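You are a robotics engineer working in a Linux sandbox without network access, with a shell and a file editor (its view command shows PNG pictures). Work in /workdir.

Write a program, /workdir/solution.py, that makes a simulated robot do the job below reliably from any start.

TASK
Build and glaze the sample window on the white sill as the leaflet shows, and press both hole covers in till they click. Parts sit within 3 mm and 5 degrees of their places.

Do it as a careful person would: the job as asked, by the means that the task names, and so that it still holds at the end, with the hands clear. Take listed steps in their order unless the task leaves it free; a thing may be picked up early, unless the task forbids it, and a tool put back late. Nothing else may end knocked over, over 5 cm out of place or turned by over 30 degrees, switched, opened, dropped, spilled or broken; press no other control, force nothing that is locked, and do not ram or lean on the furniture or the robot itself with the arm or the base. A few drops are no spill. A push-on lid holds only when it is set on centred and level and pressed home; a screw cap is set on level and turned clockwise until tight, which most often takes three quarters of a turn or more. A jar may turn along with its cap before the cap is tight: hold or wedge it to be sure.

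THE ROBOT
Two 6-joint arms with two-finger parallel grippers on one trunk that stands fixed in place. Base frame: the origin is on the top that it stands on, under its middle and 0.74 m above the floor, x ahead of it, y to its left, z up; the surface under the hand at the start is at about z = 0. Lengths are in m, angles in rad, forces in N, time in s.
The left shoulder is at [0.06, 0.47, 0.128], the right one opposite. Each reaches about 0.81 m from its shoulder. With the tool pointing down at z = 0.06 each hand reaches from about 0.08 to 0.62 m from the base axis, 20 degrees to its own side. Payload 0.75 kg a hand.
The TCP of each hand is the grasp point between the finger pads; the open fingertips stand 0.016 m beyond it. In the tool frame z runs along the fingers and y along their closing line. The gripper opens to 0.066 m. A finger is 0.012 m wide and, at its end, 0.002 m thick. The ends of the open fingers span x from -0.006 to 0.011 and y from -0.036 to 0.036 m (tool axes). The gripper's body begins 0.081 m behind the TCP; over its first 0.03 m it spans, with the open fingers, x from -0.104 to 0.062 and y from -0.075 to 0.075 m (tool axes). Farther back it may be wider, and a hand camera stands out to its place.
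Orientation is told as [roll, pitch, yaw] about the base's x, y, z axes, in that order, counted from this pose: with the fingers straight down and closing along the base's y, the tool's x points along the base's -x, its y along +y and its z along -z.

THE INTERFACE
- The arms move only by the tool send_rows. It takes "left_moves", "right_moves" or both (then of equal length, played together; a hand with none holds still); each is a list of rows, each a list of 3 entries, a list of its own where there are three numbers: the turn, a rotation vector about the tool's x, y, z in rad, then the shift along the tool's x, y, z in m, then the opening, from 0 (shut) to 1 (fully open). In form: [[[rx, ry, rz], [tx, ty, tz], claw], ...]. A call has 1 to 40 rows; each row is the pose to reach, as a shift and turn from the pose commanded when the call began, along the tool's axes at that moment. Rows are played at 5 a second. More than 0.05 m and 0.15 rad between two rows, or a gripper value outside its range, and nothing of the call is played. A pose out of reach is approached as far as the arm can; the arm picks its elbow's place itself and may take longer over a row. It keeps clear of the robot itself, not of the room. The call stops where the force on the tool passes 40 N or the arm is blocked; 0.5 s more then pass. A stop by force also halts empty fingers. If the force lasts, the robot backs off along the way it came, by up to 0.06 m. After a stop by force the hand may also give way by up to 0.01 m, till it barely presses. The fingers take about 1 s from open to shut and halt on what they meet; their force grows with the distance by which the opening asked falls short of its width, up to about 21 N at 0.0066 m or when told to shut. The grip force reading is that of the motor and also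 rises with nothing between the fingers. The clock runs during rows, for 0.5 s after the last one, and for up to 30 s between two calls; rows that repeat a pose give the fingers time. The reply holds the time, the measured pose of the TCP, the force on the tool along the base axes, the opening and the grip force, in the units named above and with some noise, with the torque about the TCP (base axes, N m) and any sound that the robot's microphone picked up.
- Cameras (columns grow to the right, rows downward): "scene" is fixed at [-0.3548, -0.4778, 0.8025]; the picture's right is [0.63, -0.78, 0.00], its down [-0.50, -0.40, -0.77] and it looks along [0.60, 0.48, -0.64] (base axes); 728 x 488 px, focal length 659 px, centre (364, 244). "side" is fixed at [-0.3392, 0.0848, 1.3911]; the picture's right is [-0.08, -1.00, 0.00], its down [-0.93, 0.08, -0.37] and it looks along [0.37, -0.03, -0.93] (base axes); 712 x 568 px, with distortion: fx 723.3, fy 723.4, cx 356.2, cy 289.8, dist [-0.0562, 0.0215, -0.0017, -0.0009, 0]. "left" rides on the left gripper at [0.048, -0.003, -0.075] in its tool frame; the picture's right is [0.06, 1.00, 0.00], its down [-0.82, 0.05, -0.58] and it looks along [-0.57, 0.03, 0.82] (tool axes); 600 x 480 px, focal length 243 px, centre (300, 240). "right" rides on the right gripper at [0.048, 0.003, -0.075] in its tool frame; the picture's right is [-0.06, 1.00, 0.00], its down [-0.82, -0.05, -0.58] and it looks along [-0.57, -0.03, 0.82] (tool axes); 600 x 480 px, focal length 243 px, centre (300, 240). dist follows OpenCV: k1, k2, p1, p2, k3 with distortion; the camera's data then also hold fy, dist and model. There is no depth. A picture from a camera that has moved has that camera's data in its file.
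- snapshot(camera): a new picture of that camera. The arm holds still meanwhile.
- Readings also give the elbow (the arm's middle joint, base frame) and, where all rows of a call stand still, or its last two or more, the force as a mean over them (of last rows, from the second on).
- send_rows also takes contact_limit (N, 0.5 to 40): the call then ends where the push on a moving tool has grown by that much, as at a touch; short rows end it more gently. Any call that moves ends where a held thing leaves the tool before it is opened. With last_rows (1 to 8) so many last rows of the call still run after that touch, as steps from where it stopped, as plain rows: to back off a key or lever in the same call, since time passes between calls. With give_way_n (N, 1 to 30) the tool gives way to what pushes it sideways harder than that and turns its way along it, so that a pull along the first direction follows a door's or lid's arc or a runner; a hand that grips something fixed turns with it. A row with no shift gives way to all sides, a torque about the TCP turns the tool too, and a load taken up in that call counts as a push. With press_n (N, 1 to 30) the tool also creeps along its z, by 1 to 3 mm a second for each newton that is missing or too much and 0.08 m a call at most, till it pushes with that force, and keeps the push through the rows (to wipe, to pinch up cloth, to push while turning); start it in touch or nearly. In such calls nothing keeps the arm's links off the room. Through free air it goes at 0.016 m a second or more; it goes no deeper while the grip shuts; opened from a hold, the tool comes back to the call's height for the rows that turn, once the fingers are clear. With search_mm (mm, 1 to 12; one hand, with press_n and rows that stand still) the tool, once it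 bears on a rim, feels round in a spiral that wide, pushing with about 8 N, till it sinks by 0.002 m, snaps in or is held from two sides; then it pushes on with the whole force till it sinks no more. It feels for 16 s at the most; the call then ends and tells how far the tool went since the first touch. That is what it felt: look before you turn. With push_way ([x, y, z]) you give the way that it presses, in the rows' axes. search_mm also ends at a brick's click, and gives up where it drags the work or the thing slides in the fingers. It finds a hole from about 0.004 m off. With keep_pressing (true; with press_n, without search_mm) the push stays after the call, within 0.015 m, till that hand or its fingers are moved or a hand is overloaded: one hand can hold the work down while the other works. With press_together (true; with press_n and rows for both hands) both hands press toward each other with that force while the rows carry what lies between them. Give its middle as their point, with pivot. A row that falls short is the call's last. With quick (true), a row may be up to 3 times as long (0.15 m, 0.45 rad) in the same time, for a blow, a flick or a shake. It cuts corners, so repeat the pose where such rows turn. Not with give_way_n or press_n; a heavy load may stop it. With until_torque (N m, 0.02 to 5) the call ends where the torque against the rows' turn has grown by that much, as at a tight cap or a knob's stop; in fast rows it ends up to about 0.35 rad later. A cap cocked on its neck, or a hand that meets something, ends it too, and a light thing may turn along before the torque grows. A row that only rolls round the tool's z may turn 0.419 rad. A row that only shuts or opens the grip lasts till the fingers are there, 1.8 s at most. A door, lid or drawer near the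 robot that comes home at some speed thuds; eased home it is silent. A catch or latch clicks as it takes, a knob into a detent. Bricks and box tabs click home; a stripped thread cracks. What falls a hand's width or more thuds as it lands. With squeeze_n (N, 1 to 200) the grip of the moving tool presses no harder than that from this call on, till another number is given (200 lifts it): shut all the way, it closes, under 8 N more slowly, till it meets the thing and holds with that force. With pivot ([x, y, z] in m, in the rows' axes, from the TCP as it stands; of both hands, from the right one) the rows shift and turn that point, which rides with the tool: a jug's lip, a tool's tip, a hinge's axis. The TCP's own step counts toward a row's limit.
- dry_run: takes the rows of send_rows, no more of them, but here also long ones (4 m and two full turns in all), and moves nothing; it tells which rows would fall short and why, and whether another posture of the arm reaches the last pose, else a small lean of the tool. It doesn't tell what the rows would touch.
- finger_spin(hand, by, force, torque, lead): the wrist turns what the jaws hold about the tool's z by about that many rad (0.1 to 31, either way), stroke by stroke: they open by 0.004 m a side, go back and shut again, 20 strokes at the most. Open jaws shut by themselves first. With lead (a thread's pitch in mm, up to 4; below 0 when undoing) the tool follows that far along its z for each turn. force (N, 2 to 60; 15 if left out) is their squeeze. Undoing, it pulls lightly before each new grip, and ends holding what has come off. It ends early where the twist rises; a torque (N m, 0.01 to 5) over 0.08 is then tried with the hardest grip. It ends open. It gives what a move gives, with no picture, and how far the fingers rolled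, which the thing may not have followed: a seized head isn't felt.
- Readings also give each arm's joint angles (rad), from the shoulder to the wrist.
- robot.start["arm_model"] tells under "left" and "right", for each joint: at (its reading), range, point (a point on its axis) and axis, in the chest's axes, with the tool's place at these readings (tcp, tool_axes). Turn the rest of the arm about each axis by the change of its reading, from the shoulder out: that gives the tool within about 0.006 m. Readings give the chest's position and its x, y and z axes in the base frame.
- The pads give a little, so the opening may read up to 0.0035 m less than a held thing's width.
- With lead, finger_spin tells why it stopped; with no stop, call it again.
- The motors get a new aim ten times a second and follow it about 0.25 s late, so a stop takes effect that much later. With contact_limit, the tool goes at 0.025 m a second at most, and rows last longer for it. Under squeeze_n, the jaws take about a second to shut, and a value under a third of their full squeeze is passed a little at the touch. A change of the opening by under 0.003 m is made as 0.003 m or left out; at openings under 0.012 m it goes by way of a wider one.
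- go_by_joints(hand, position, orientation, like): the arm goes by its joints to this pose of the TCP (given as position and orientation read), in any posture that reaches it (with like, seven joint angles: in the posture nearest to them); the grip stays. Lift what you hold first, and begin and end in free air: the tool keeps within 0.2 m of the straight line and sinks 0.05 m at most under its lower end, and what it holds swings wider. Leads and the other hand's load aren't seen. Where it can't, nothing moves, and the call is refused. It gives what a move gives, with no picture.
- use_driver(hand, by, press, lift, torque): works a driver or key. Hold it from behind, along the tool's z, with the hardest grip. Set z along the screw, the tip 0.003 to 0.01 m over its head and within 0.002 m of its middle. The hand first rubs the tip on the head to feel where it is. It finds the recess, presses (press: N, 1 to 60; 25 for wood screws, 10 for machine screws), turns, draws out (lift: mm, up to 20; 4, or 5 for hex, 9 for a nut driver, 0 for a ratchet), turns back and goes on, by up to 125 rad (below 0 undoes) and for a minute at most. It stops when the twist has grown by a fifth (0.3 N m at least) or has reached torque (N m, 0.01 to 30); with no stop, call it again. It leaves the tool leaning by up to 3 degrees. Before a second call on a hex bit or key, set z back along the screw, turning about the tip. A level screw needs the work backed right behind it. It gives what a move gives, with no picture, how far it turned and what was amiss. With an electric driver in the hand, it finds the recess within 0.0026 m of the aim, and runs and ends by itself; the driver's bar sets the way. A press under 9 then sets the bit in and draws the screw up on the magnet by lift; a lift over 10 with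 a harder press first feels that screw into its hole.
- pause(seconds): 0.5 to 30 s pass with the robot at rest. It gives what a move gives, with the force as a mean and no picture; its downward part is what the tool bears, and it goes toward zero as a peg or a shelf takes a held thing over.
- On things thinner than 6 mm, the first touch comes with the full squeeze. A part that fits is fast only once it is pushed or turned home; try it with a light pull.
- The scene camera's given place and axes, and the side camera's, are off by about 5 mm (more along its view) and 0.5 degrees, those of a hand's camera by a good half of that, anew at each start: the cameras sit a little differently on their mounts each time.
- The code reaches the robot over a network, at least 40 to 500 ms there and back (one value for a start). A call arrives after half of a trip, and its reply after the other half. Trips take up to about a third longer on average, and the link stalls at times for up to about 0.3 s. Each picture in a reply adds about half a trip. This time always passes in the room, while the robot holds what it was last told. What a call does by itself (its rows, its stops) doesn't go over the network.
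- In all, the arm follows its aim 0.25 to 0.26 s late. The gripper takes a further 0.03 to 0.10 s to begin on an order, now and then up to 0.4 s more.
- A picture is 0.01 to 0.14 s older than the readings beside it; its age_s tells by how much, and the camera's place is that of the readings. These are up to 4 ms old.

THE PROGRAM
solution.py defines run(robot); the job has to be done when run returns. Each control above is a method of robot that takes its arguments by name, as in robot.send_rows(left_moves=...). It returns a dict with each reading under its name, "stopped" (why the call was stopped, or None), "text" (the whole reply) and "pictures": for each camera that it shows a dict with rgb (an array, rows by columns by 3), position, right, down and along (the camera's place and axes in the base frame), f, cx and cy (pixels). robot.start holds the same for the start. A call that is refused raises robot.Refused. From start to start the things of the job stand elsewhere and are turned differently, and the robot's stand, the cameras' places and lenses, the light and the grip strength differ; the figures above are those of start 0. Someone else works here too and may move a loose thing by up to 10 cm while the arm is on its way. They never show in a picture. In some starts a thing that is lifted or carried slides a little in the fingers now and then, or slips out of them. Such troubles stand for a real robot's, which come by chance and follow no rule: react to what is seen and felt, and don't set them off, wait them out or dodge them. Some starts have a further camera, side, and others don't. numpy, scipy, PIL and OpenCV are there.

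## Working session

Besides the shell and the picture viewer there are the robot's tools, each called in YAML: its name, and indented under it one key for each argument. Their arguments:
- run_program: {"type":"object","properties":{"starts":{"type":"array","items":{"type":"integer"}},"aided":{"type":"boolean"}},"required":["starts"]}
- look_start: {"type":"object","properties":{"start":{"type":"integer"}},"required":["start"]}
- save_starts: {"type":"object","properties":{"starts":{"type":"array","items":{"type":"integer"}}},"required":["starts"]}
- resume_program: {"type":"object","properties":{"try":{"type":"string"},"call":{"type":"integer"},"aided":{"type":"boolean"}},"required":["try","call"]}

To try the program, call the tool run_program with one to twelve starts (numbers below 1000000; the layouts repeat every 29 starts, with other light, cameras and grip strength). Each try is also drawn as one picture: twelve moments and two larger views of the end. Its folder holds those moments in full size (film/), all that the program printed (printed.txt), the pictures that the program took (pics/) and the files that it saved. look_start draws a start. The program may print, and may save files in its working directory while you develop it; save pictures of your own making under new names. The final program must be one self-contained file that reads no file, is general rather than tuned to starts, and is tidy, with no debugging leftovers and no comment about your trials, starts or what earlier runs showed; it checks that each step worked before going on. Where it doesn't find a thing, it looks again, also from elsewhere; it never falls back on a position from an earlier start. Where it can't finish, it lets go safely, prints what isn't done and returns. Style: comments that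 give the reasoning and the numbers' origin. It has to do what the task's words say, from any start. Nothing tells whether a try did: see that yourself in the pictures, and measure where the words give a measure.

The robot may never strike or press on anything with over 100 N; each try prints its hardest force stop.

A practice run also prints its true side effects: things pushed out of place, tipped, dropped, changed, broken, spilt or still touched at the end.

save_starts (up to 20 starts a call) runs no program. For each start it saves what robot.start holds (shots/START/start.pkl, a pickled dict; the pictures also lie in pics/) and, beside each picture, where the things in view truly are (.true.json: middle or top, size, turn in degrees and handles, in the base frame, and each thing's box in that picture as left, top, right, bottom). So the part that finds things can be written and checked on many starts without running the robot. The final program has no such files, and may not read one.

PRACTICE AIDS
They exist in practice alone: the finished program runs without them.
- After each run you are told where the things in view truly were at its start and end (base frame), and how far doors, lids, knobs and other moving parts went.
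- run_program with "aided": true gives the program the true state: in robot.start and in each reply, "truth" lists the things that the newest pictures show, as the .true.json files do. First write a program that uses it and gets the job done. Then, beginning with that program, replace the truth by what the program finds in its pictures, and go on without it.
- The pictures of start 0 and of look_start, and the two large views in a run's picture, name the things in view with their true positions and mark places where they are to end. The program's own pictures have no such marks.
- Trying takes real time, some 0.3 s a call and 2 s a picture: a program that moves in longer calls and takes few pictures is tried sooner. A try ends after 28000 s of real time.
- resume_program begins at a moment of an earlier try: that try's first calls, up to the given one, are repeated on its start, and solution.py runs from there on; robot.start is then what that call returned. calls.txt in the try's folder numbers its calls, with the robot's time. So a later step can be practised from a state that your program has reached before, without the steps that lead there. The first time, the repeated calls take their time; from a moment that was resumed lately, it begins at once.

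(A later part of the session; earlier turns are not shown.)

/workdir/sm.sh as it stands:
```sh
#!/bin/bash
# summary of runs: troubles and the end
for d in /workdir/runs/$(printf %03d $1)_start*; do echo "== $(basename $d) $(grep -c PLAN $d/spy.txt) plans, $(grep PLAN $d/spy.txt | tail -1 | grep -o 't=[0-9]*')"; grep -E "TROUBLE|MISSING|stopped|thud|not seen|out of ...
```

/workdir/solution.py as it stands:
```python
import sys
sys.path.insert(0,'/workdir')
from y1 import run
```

run_program:
  starts: [1,2,3,4,5,6]
  aided: true

```text
start 1: the program ran to its end; ended at 619 s after 797 calls; force stops 0; side effects: none; picture: runs/024_start1/film.png
truly, at the start (base frame, m): frame spigot middle [0.484, -0.149, 0.023], turned 140.0 degrees; white window stile middle [0.439, 0.007, 0.052], turned -113.0 degrees; frame spigot middle [0.294, -0.27, 0.023], turned 11.0 degrees; white window mullion middle [0.112, 0.103, 0.052], turned -136.0 degrees; frame spigot middle [0.066, -0.271, 0.023], turned 25.0 degrees; white window stile middle [0.454, -0.276, 0.052], turned -69.0 degrees; blue setting block middle [0.162, 0.283, 0.009], turned -40.0 degrees; blue setting block middle [0.281, 0.158, 0.009], turned 106.0 degrees; blue setting block middle [0.267, 0.105, 0.009], turned 62.0 degrees; blue setting block middle [0.43, -0.063, 0.009], turned -174.0 degrees; green tinted pane middle [0.371, 0.365, 0.055], turned -90.0 degrees; blue tinted pane middle [0.431, 0.365, 0.055], turned -90.0 degrees; white head rail middle [0.213, 0.039, 0.019], turned -91.0 degrees; black hole cover middle [0.274, -0.046, 0.008], turned -149.0 degrees; black hole cover middle [0.474, -0.071, 0.008], turned 98.0 degrees; leaflet middle [0.617, -0.04, 0.133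], turned -89.0 degrees
truly, at the end (base frame, m): frame spigot middle [0.341, 0.198, 0.043], turned -90.0 degrees; white window stile middle [0.439, 0.007, 0.052], turned -113.0 degrees; frame spigot middle [0.341, 0.02, 0.043], turned 90.0 degrees; white window mullion middle [0.112, 0.103, 0.052], turned -136.0 degrees; frame spigot middle [0.088, -0.267, 0.023], turned -30.0 degrees; white window stile middle [0.454, -0.276, 0.052], turned -69.0 degrees; blue setting block middle [0.162, 0.283, 0.009], turned -40.0 degrees; blue setting block middle [0.281, 0.158, 0.009], turned 106.0 degrees; blue setting block middle [0.267, 0.105, 0.009], turned 62.0 degrees; blue setting block middle [0.43, -0.063, 0.009], turned -174.0 degrees; green tinted pane middle [0.371, 0.365, 0.055], turned -90.0 degrees; blue tinted pane middle [0.431, 0.365, 0.055], turned -90.0 degrees; white head rail middle [0.213, 0.039, 0.019], turned -91.0 degrees; black hole cover middle [0.274, -0.046, 0.008], turned -149.0 degrees; black hole cover middle [0.474, -0.071, 0.008], turned 98.0 degrees
right spigot: no free way for the right hand
right spigot: no free way for the right hand
right spigot: no free way for the right hand
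right spigot: no free way for the right hand
right spigot: no free way for the right hand
right spigot: no free way for the right hand
right spigot: no free way for the right hand
right spigot: no free way for the right hand
right spigot: no free way for the right hand
right spigot: no free way for the right hand
Stopped: the right spigot could not be seated
The right hand could not be put away: no free way for the right hand
Not done: right spigot, setting block 1, setting block 2, setting block 3, setting block 4, left stile, right stile, mullion, green pane, blue pane, head rail, left hole cover, right hole cover

start 2: the program ran to its end; ended at 818 s after 606 calls; force stops 0; side effects: none; picture: runs/024_start2/film.png
truly, at the start (base frame, m): frame spigot middle [0.332, -0.378, 0.023], turned 0.0 degrees; white window stile middle [0.254, -0.316, 0.052], turned 171.0 degrees; frame spigot middle [0.401, -0.427, 0.023], turned -91.0 degrees; white window mullion middle [0.333, -0.465, 0.052], turned 160.0 degrees; frame spigot middle [0.079, -0.217, 0.023], turned -49.0 degrees; white window stile middle [0.399, -0.326, 0.052], turned -8.0 degrees; blue setting block middle [0.079, 0.234, 0.009], turned 170.0 degrees; blue setting block middle [0.208, 0.221, 0.009], turned 152.0 degrees; blue setting block middle [0.368, 0.193, 0.009], turned 37.0 degrees; blue setting block middle [0.577, 0.282, 0.009], turned 134.0 degrees; green tinted pane middle [0.321, 0.315, 0.055], turned -90.0 degrees; blue tinted pane middle [0.381, 0.315, 0.055], turned -90.0 degrees; white head rail middle [0.17, -0.049, 0.019], turned -92.0 degrees; black hole cover middle [0.238, -0.39, 0.008], turned -17.0 degrees; black hole cover middle [0.06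, -0.132, 0.008], turned -62.0 degrees; leaflet middle [0.572, 0.003, 0.133], turned -90.0 degrees
truly, at the end (base frame, m): frame spigot middle [0.291, -0.03, 0.043], turned 90.0 degrees; white window stile middle [0.292, 0.144, 0.092], turned -89.0 degrees; frame spigot middle [0.291, -0.208, 0.043], turned -90.0 degrees; white window mullion middle [0.291, -0.03, 0.092], turned -90.0 degrees; frame spigot middle [0.291, 0.148, 0.043], turned 91.0 degrees; white window stile middle [0.291, -0.204, 0.092], turned 90.0 degrees; blue setting block middle [0.291, 0.021, 0.044], turned -90.0 degrees; blue setting block middle [0.291, -0.082, 0.044], turned 90.0 degrees; blue setting block middle [0.291, -0.156, 0.044], turned -90.0 degrees; blue setting block middle [0.291, 0.096, 0.044], turned 90.0 degrees; green tinted pane middle [0.292, 0.059, 0.092], turned -90.0 degrees; blue tinted pane middle [0.291, -0.117, 0.092], turned 90.0 degrees; white head rail middle [0.292, -0.03, 0.148], turned 90.0 degrees; black hole cover middle [0.291, -0.208, 0.167], turned 94.0 degrees; black hole cover middle [0.292, 0.148, 0.167], turned 55.0 degrees
left spigot: the left spigot does not go in
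left stile: no free way for the right hand
left stile: no free way for the right hand
left stile: no free way for the right hand
The window is built and both covers have clicked.

start 3: the program ran to its end; ended at 563 s after 389 calls; force stops 0; side effects: none; picture: runs/024_start3/film.png
truly, at the start (base frame, m): frame spigot middle [0.241, -0.238, 0.023], turned 121.0 degrees; white window stile middle [0.344, -0.331, 0.052], turned 7.0 degrees; frame spigot middle [0.347, -0.179, 0.023], turned -140.0 degrees; white window mullion middle [0.259, -0.451, 0.052], turned 91.0 degrees; frame spigot middle [0.025, -0.227, 0.023], turned -122.0 degrees; white window stile middle [-0.008, -0.338, 0.052], turned -160.0 degrees; blue setting block middle [0.478, 0.491, 0.009], turned -5.0 degrees; blue setting block middle [0.151, 0.313, 0.009], turned 163.0 degrees; blue setting block middle [0.394, 0.183, 0.009], turned -70.0 degrees; blue setting block middle [0.402, 0.077, 0.009], turned -93.0 degrees; green tinted pane middle [0.321, 0.415, 0.055], turned -90.0 degrees; blue tinted pane middle [0.381, 0.415, 0.055], turned -90.0 degrees; white head rail middle [0.178, 0.058, 0.019], turned 100.0 degrees; black hole cover middle [0.308, -0.236, 0.008], turned -147.0 degrees; black hole cover middle [0.246, -0.309, 0.008], turned 71.0 degrees; leaflet middle [0.543, 0.062, 0.133], turned -89.0 degrees
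truly, at the end (base frame, m): frame spigot middle [0.291, -0.108, 0.043], turned -90.0 degrees; white window stile middle [0.292, 0.243, 0.092], turned -90.0 degrees; frame spigot middle [0.291, 0.248, 0.043], turned 90.0 degrees; white window mullion middle [0.259, -0.449, 0.052], turned 92.0 degrees; frame spigot middle [0.291, 0.07, 0.043], turned 90.0 degrees; white window stile middle [-0.008, -0.338, 0.052], turned -160.0 degrees; blue setting block middle [0.291, 0.196, 0.044], turned -90.0 degrees; blue setting block middle [0.291, 0.122, 0.044], turned -90.0 degrees; blue setting block middle [0.291, 0.018, 0.044], turned 90.0 degrees; blue setting block middle [0.291, -0.056, 0.044], turned -90.0 degrees; green tinted pane middle [0.321, 0.415, 0.055], turned -90.0 degrees; blue tinted pane middle [0.381, 0.415, 0.055], turned -90.0 degrees; white head rail middle [0.178, 0.058, 0.019], turned 100.0 degrees; black hole cover middle [0.308, -0.236, 0.008], turned -147.0 degrees; black hole cover middle [0.246, -0.309, 0.008], turned 71.0 degrees
right stile: the fingers did not close on the stile
right stile: the stile is not where it was
Stopped: no hand can bring the right stile to its place
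Not done: right stile, mullion, green pane, blue pane, head rail, left hole cover, right hole cover

start 4: the program ran to its end; ended at 119 s after 52 calls; force stops 0; side effects: none; picture: runs/024_start4/film.png
truly, at the start (base frame, m): frame spigot middle [0.497, -0.313, 0.023], turned -10.0 degrees; white window stile middle [0.179, -0.307, 0.052], turned 35.0 degrees; frame spigot middle [0.276, -0.393, 0.023], turned -55.0 degrees; white window mullion middle [0.445, 0.097, 0.052], turned -48.0 degrees; frame spigot middle [0.448, -0.126, 0.023], turned 109.0 degrees; white window stile middle [0.175, -0.005, 0.052], turned 0.0 degrees; blue setting block middle [0.124, 0.353, 0.009], turned 162.0 degrees; blue setting block middle [0.233, 0.117, 0.009], turned 78.0 degrees; blue setting block middle [0.094, 0.266, 0.009], turned -109.0 degrees; blue setting block middle [0.143, 0.282, 0.009], turned 116.0 degrees; green tinted pane middle [0.371, 0.365, 0.055], turned -90.0 degrees; blue tinted pane middle [0.431, 0.365, 0.055], turned -90.0 degrees; white head rail middle [0.107, -0.044, 0.019], turned -93.0 degrees; black hole cover middle [0.211, -0.179, 0.008], turned -33.0 degrees; black hole cover middle [0.298, -0.3, 0.008], turned 44.0 degrees; leaflet middle [0.615, 0.02, 0.133], turned -90.0 degrees
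truly, at the end (base frame, m): frame spigot middle [0.497, -0.313, 0.023], turned -10.0 degrees; white window stile middle [0.179, -0.307, 0.052], turned 35.0 degrees; frame spigot middle [0.276, -0.393, 0.023], turned -55.0 degrees; white window mullion middle [0.445, 0.097, 0.052], turned -48.0 degrees; frame spigot middle [0.448, -0.126, 0.023], turned 109.0 degrees; white window stile middle [0.175, -0.005, 0.052], turned 0.0 degrees; blue setting block middle [0.124, 0.353, 0.009], turned 162.0 degrees; blue setting block middle [0.233, 0.117, 0.009], turned 78.0 degrees; blue setting block middle [0.094, 0.266, 0.009], turned -109.0 degrees; blue setting block middle [0.143, 0.282, 0.009], turned 116.0 degrees; green tinted pane middle [0.371, 0.365, 0.055], turned -90.0 degrees; blue tinted pane middle [0.431, 0.365, 0.055], turned -90.0 degrees; white head rail middle [0.107, -0.044, 0.019], turned -93.0 degrees; black hole cover middle [0.211, -0.179, 0.008], turned -33.0 degrees; black hole cover middle [0.298, -0.3, 0.008], turned 44.0 degrees
Stopped: out of reach
Not done: left spigot, middle spigot, right spigot, setting block 1, setting block 2, setting block 3, setting block 4, left stile, right stile, mullion, green pane, blue pane, head rail, left hole cover, right hole cover

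start 5: the program crashed; ended at 586 s after 455 calls; force stops 0; side effects: sw pane2 is still touched; picture: runs/024_start5/film.png
truly, at the start (base frame, m): frame spigot middle [0.28, -0.116, 0.023], turned -44.0 degrees; white window stile middle [0.301, -0.341, 0.052], turned -5.0 degrees; frame spigot middle [0.125, -0.221, 0.023], turned -159.0 degrees; white window mullion middle [0.125, -0.321, 0.052], turned -80.0 degrees; frame spigot middle [0.425, -0.079, 0.023], turned -130.0 degrees; white window stile middle [0.429, -0.366, 0.052], turned 23.0 degrees; blue setting block middle [0.055, 0.283, 0.009], turned 139.0 degrees; blue setting block middle [0.549, 0.275, 0.009], turned -95.0 degrees; blue setting block middle [0.429, 0.108, 0.009], turned -31.0 degrees; blue setting block middle [0.268, -0.012, 0.009], turned -41.0 degrees; green tinted pane middle [0.371, 0.315, 0.055], turned -90.0 degrees; blue tinted pane middle [0.431, 0.315, 0.055], turned -90.0 degrees; white head rail middle [0.197, 0.046, 0.019], turned -87.0 degrees; black hole cover middle [0.539, -0.327, 0.008], turned -151.0 degrees; black hole cover middle [0.361, -0.334, 0.008], turned -104.0 degrees; leaflet middle [0.617, -0.012, 0.133], turned -91.0 degrees
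truly, at the end (base frame, m): frame spigot middle [0.341, -0.03, 0.043], turned 90.0 degrees; white window stile middle [0.341, 0.144, 0.092], turned -90.0 degrees; frame spigot middle [0.341, -0.208, 0.043], turned -90.0 degrees; white window mullion middle [0.341, -0.031, 0.092], turned 90.0 degrees; frame spigot middle [0.341, 0.148, 0.043], turned -90.0 degrees; white window stile middle [0.342, -0.204, 0.092], turned 90.0 degrees; blue setting block middle [0.341, 0.096, 0.044], turned 90.0 degrees; blue setting block middle [0.341, 0.022, 0.044], turned -90.0 degrees; blue setting block middle [0.341, -0.082, 0.044], turned 90.0 degrees; blue setting block middle [0.341, -0.157, 0.044], turned -90.0 degrees; green tinted pane middle [0.342, 0.058, 0.092], turned -90.0 degrees; blue tinted pane middle [0.429, 0.316, 0.087], turned -90.0 degrees; white head rail middle [0.197, 0.046, 0.019], turned -87.0 degrees; black hole cover middle [0.539, -0.327, 0.008], turned -151.0 degrees; black hole cover middle [0.361, -0.334, 0.008], turned -104.0 degrees; leaflet middle [0.617, -0.012, 0.133], turned -91.0 degrees
setting block 3: the setting block 3 does not go in
mullion: no free way for the right hand
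Traceback (most recent call last):
  File "/workdir/y1.py", line 9, in run
    try: job.run()
         ~~~~~~~^^
  File "/workdir/full.py", line 2129, in run
    self.fill(place)
    ~~~~~~~~~^^^^^^^
  File "/workdir/full.py", line 2110, in fill
    self.step(place)
    ~~~~~~~~~^^^^^^^
  File "/workdir/spy.py", line 9, in <lambda>
    def deco(f): setattr(cls,name,lambda *a,**k:f(old,*a,**k))
                                                ~^^^^^^^^^^^^
  File "/workdir/spy.py", line 74, in _
    try: return old(s,place)
                ~~~^^^^^^^^^
  File "/workdir/full.py", line 2099, in step
    hands.seat(carry.arm, carry.pose, place)
    ~~~~~~~~~~^^^^^^^^^^^^^^^^^^^^^^^^^^^^^^
  File "/workdir/spy.py", line 9, in <lambda>
    def deco(f): setattr(cls,name,lambda *a,**k:f(old,*a,**k))
                                                ~^^^^^^^^^^^^
  File "/workdir/spy.py", line 57, in _
    def _(old,s,arm,seat,place): G['seat']=seat; return old(s,arm,seat,place)
                                                        ~~~^^^^^^^^^^^^^^^^^^
  File "/workdir/full.py", line 1967, in seat
    room.travel(arm, arm.solve(self.over(arm, seat, entry + 0.03)))
    ~~~~~~~~~~~^^^^^^^^^^^^^^^^^^^^^^^^^^^^^^^^^^^^^^^^^^^^^^^^^^^^
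  File "/workdir/full.py", line 1076, in travel
    route = self.route(arm, goal)
  File "/workdir/full.py", line 1062, in route
    for vias in self.routes(arm, start, goal):
                ~~~~~~~~~~~^^^^^^^^^^^^^^^^^^
  File "/workdir/full.py", line 1044, in routes
    up, down = self.rise(arm, start, floor), self.rise(arm, goal, floor)[::-1]
                                             ~~~~~~~~~^^^^^^^^^^^^^^^^^^
  File "/workdir/full.py", line 1029, in rise
    for up in np.linspace(0, climb_by, int(max(climb_by, 0) / 0.025 + 1.9))[1:]:
                                       ~~~^^^^^^^^^^^^^^^^^^^^^^^^^^^^^^^^
ValueError: cannot convert float NaN to integer

start 6: the program ran to its end; ended at 293 s after 193 calls; force stops 0; side effects: sw key2 is still touched; picture: runs/024_start6/film.png
truly, at the start (base frame, m): frame spigot middle [0.065, -0.267, 0.023], turned -11.0 degrees; white window stile middle [0.152, -0.228, 0.052], turned -174.0 degrees; frame spigot middle [0.33, -0.436, 0.023], turned -101.0 degrees; white window mullion middle [0.134, -0.13, 0.052], turned 70.0 degrees; frame spigot middle [0.366, -0.265, 0.023], turned -33.0 degrees; white window stile middle [0.483, -0.273, 0.052], turned 157.0 degrees; blue setting block middle [0.462, 0.254, 0.009], turned 34.0 degrees; blue setting block middle [0.214, 0.271, 0.009], turned 8.0 degrees; blue setting block middle [0.176, 0.18, 0.009], turned 10.0 degrees; blue setting block middle [0.2, 0.434, 0.009], turned 76.0 degrees; green tinted pane middle [0.371, 0.365, 0.055], turned -90.0 degrees; blue tinted pane middle [0.431, 0.365, 0.055], turned -90.0 degrees; white head rail middle [0.238, -0.009, 0.019], turned -89.0 degrees; black hole cover middle [0.17, -0.326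, 0.008], turned 157.0 degrees; black hole cover middle [0.449, -0.006, 0.008], turned -60.0 degrees; leaflet middle [0.606, -0.007, 0.133], turned -90.0 degrees
truly, at the end (base frame, m): frame spigot middle [0.341, 0.02, 0.043], turned 90.0 degrees; white window stile middle [0.152, -0.228, 0.052], turned -174.0 degrees; frame spigot middle [0.352, -0.296, 0.114], turned 150.0 degrees; white window mullion middle [0.134, -0.13, 0.052], turned 70.0 degrees; frame spigot middle [0.341, 0.198, 0.043], turned 90.0 degrees; white window stile middle [0.483, -0.273, 0.052], turned 157.0 degrees; blue setting block middle [0.462, 0.254, 0.009], turned 34.0 degrees; blue setting block middle [0.214, 0.271, 0.009], turned 8.0 degrees; blue setting block middle [0.176, 0.18, 0.009], turned 10.0 degrees; blue setting block middle [0.2, 0.434, 0.009], turned 76.0 degrees; green tinted pane middle [0.371, 0.365, 0.055], turned -90.0 degrees; blue tinted pane middle [0.431, 0.365, 0.055], turned -90.0 degrees; white head rail middle [0.238, -0.009, 0.019], turned -89.0 degrees; black hole cover middle [0.17, -0.326, 0.008], turned 157.0 degrees; black hole cover middle [0.449, -0.006, 0.008], turned -60.0 degrees; leaflet middle [0.606, -0.007, 0.133], turned -90.0 degrees
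middle spigot: no free way for the right hand
middle spigot: no free way for the right hand
right spigot: the spigot does not show in the hand as it should
right spigot: the spigot does not show in the hand as it should
right spigot: the spigot does not show in the hand as it should
right spigot: the spigot does not show in the hand as it should
right spigot: the spigot does not show in the hand as it should
right spigot: the spigot does not show in the hand as it should
right spigot: the spigot does not show in the hand as it should
right spigot: the spigot does not show in the hand as it should
right spigot: the spigot does not show in the hand as it should
right spigot: the spigot does not show in the hand as it should
Stopped: the right spigot could not be seated
The right hand could not be put away: the spigot does not show in the hand as it should
Not done: right spigot, setting block 1, setting block 2, setting block 3, setting block 4, left stile, right stile, mullion, green pane, blue pane, head rail, left hole cover, right hole cover
```

```bash
cd /workdir; ./sm.sh 24
```

```text
== 024_start1 13 plans, t=381
179 TROUBLE no free way for the right hand
243 TROUBLE no free way for the right hand
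312 TROUBLE no free way for the right hand
381 TROUBLE no free way for the right hand
443 TROUBLE no free way for the right hand
512 TROUBLE no free way for the right hand
581 TROUBLE no free way for the right hand
643 TROUBLE no free way for the right hand
== 024_start2 21 plans, t=561
101 TROUBLE the left spigot does not go in
281 TROUBLE no free way for the right hand
281 TROUBLE no free way for the right hand
281 TROUBLE no free way for the right hand
== 024_start3 11 plans, t=319
293 TROUBLE the fingers did not close on the stile
356 TROUBLE the stile is not where it was
== 024_start4 0 plans, 
  51 r to [ 183. -507.  189.]  out of reach
== 024_start5 14 plans, t=401
248 TROUBLE the setting block 3 does not go in
357 TROUBLE no free way for the right hand
== 024_start6 6 plans, t=162
106 TROUBLE no free way for the right hand
115 TROUBLE no free way for the right hand
172 TROUBLE the spigot does not show in the hand as it should
175 TROUBLE the spigot does not show in the hand as it should
177 TROUBLE the spigot does not show in the hand as it should
179 TROUBLE the spigot does not show in the hand as it should
181 TROUBLE the spigot does not show in the hand as it should
183 TROUBLE the spigot does not show in the hand as it should
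```

```bash
cd /workdir; ls; wc -l src/*; cat dev.py; cat y1.py; cat sm.sh
```

```text
__pycache__
a1.py
a2.py
a3.py
b1.py
b1b.py
b2.py
b3.py
b4.py
b5.py
base.py
bund.py
c1.py
cal0.py
d1.py
d2.py
d3.py
d4.py
d5.py
dev.py
e1.py
e2.py
e3.py
e4.py
ef.py
ex0.py
f1.py
from.json
full.py
g1.py
g2.py
g3.py
g4.py
g5.py
g6.py
g7.py
geo.py
lag.py
lag2.py
lg.py
m1.py
m2.py
mon.py
msill.py
old
p1.py
pics
runs
shots
show.sh
sillfit.pkl
sillfit2.pkl
sim.py
sm.sh
solution.py
spy.py
src
start0
t1.py
t2.py
t3.py
t4.py
t5.py
tr.py
v
w1.py
w2.py
w3.py
w4.py
x1.py
x2.py
x3.py
x4.py
x5.py
x6.py
x7.py
x8.py
x9.py
y1.py
   137 src/10_geom.py
   257 src/20_shapes.py
   306 src/30_vision.py
   164 src/40_arm.py
   279 src/50_room.py
   109 src/60_calib.py
   190 src/65_find.py
   123 src/70_survey.py
   225 src/80_plan.py
    38 src/85_places.py
   229 src/90_hands.py
    81 src/95_job.py
  2138 total
import glob, os, pickle, signal, time, sys, numpy as np, cv2
np.set_printoptions(precision=2,suppress=True,linewidth=200)
def source(upto='99'):
    return ''.join(open(f).read() for f in sorted(glob.glob('/workdir/src/*.py')) if os.path.basename(f)[:2]<=upto)
def load(g,upto='99'):
    for f in sorted(glob.glob('/workdir/src/*.py')):
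        if os.path.basename(f)[:2]<=upto: exec(compile(open(f).read(),f,'exec'),g)
class Refused(Exception): pass
class Still:
    Refused=Refused
    def __init__(s,start): s.start=start
def draw(g,view,camera,shape,pose,im=None,sc=1,col=(255,0,255),blockers=()):
    if im is None: im=cv2.resize(view.rgb[...,::-1],None,fx=sc,fy=sc,interpolation=cv2.INTER_CUBIC)
    _,uv,_=g['edge_samples'](view,camera,shape,pose,blockers,spacing=2.5/sc); q=((uv+.5)*sc-.5).round().astype(int); im[q[:,1],q[:,0]]=col
    return im
def build(upto='99'):
    open('/workdir/full.py','w').write(source(upto))
def pack(r):
    r=dict(r)
    if r.get('pictures'): r['pictures']={k:{**c,'rgb':cv2.imencode('.png',np.asarray(c['rgb']),[cv2.IMWRITE_PNG_COMPRESSION,1])[1]} for k,c in r['pictures'].items()}
    return r
def unpack(r):
    r=dict(r)
    if r.get('pictures'): r['pictures']={k:{**c,'rgb':cv2.imdecode(c['rgb'],1)} for k,c in r['pictures'].items()}
    return r
def alarm(*a): raise End('dev alarm')
class Logged:
    def __init__(s,robot,n=0,limit=400,seconds=900):
        s.limit=limit; s.seconds=seconds; s.t0=time.time(); signal.signal(signal.SIGALRM,alarm); signal.alarm(int(seconds+900)); s.r=robot; s.start=robot.start; s.Refused=robot.Refused; s.f=open('log.pkl','wb'); s.n=n; s.put('start',{},robot.start); s.truth=robot.start.get('truth')
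    def put(s,name,k,r): pickle.dump((name,k,pack(r)),s.f); s.f.flush()
    def __getattr__(s,name):
        if name.startswith('_'): raise AttributeError(name)
        def f(**k):
            s.n+=1
            if s.n>s.limit or time.time()-s.t0>s.seconds: raise End('dev limit: %d calls, %.0f s'%(s.n,time.time()-s.t0))
            try: r=getattr(s.r,name)(**k)
            except s.Refused as e: s.put(name,k,{'refused':str(e)}); raise
            s.put(name,k,r)
            if name=='snapshot': s.truth=r.get('truth')
            return r
        return f
def rundir(run): return glob.glob('/workdir/runs/%03d_*'%run)[0] if isinstance(run,int) else run
def readlog(run):
    out=[]; f=open(rundir(run)+'/log.pkl','rb')
    while True:
        try: out.append(pickle.load(f))
        except EOFError: return out
class End(BaseException): pass
class Replay:
    Refused=Refused
    def __init__(s,run,n=0,stop=None):
        s.L=readlog(run); s.start=unpack(s.L[0][2]); s.n=n; s.stop=stop; s.truth=s.start.get('truth')
    def __getattr__(s,name):
        if name.startswith('_'): raise AttributeError(name)
        def f(**k):
            s.n+=1
            if s.n>=len(s.L) or s.n==s.stop: raise End('end of log at %d'%s.n)
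            nm,kk,r=s.L[s.n]
            if nm!=name or set(k)!=set(kk): raise End('diverged at %d: %s %s for %s %s'%(s.n,name,list(k),nm,list(kk)))
            if 'refused' in r: raise Refused(r['refused'])
            if name=='snapshot': s.truth=r.get('truth')
            return unpack(r)
        return f
def save(obj,path,mod):
    class P(pickle.Pickler):
        def persistent_id(s,o):
            if isinstance(o,(Logged,Replay,Still)): return 'robot'
            if isinstance(o,mod.Shape): return 'shape:'+o.name
        def reducer_override(s,o):
            if isinstance(o,mod.View): [vars(o).pop(k,0) for k in('classes','tone','_classes')]
            return NotImplemented
    with open(path,'wb') as f: P(f).dump(obj)
def restore(path,robot,mod):
    shapes={v.name:v for v in vars(mod).values() if isinstance(v,mod.Shape)}
    class U(pickle.Unpickler):
        def persistent_load(s,p): return robot if p=='robot' else shapes[p[6:]]
    return U(open(path,'rb')).load()
def stub(module):
    build(); open('/workdir/solution.py','w').write("import sys\nsys.path.insert(0,'/workdir')\nfrom %s import run\n"%module)
NAMES={'frame spigot':'SPIGOT','white window stile':'STILE','white window mullion':'MULLION','blue setting block':'BLOCK','green tinted pane':'GREEN_PANE','blue tinted pane':'BLUE_PANE','white head rail':'RAIL','black hole cover':'COVER'}
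def truth(mod,things):
    out=[]
    for t in things:
        if t['name'] in NAMES:
            sh=getattr(mod,NAMES[t['name']]); out.append((sh,mod.shift(*t['centre'])@mod.turn(2,t['yaw']*mod.DEG)@mod.shift(*-sh.middle)))
    return out
import spy,dev,full,sys,os,json
FROM=json.load(open('/workdir/from.json'))
def run(robot):
    if FROM:
        robot=dev.Logged(robot,n=int(FROM[-7:-4]),limit=2500,seconds=2400); job=dev.restore(FROM,robot,full)
    else:
        robot=dev.Logged(robot,limit=1500,seconds=2400); job=full.Job(robot)
    spy.install(robot,job)
    try: job.run()
    finally: sys.stdout.flush()
#!/bin/bash
# summary of runs: troubles and the end
for d in /workdir/runs/$(printf %03d $1)_start*; do echo "== $(basename $d) $(grep -c PLAN $d/spy.txt) plans, $(grep PLAN $d/spy.txt | tail -1 | grep -o 't=[0-9]*')"; grep -E "TROUBLE|MISSING|stopped|thud|not seen|out of reach" $d/spy.txt | cut -c1-${2:-200} | head -${3:-8}; done
```

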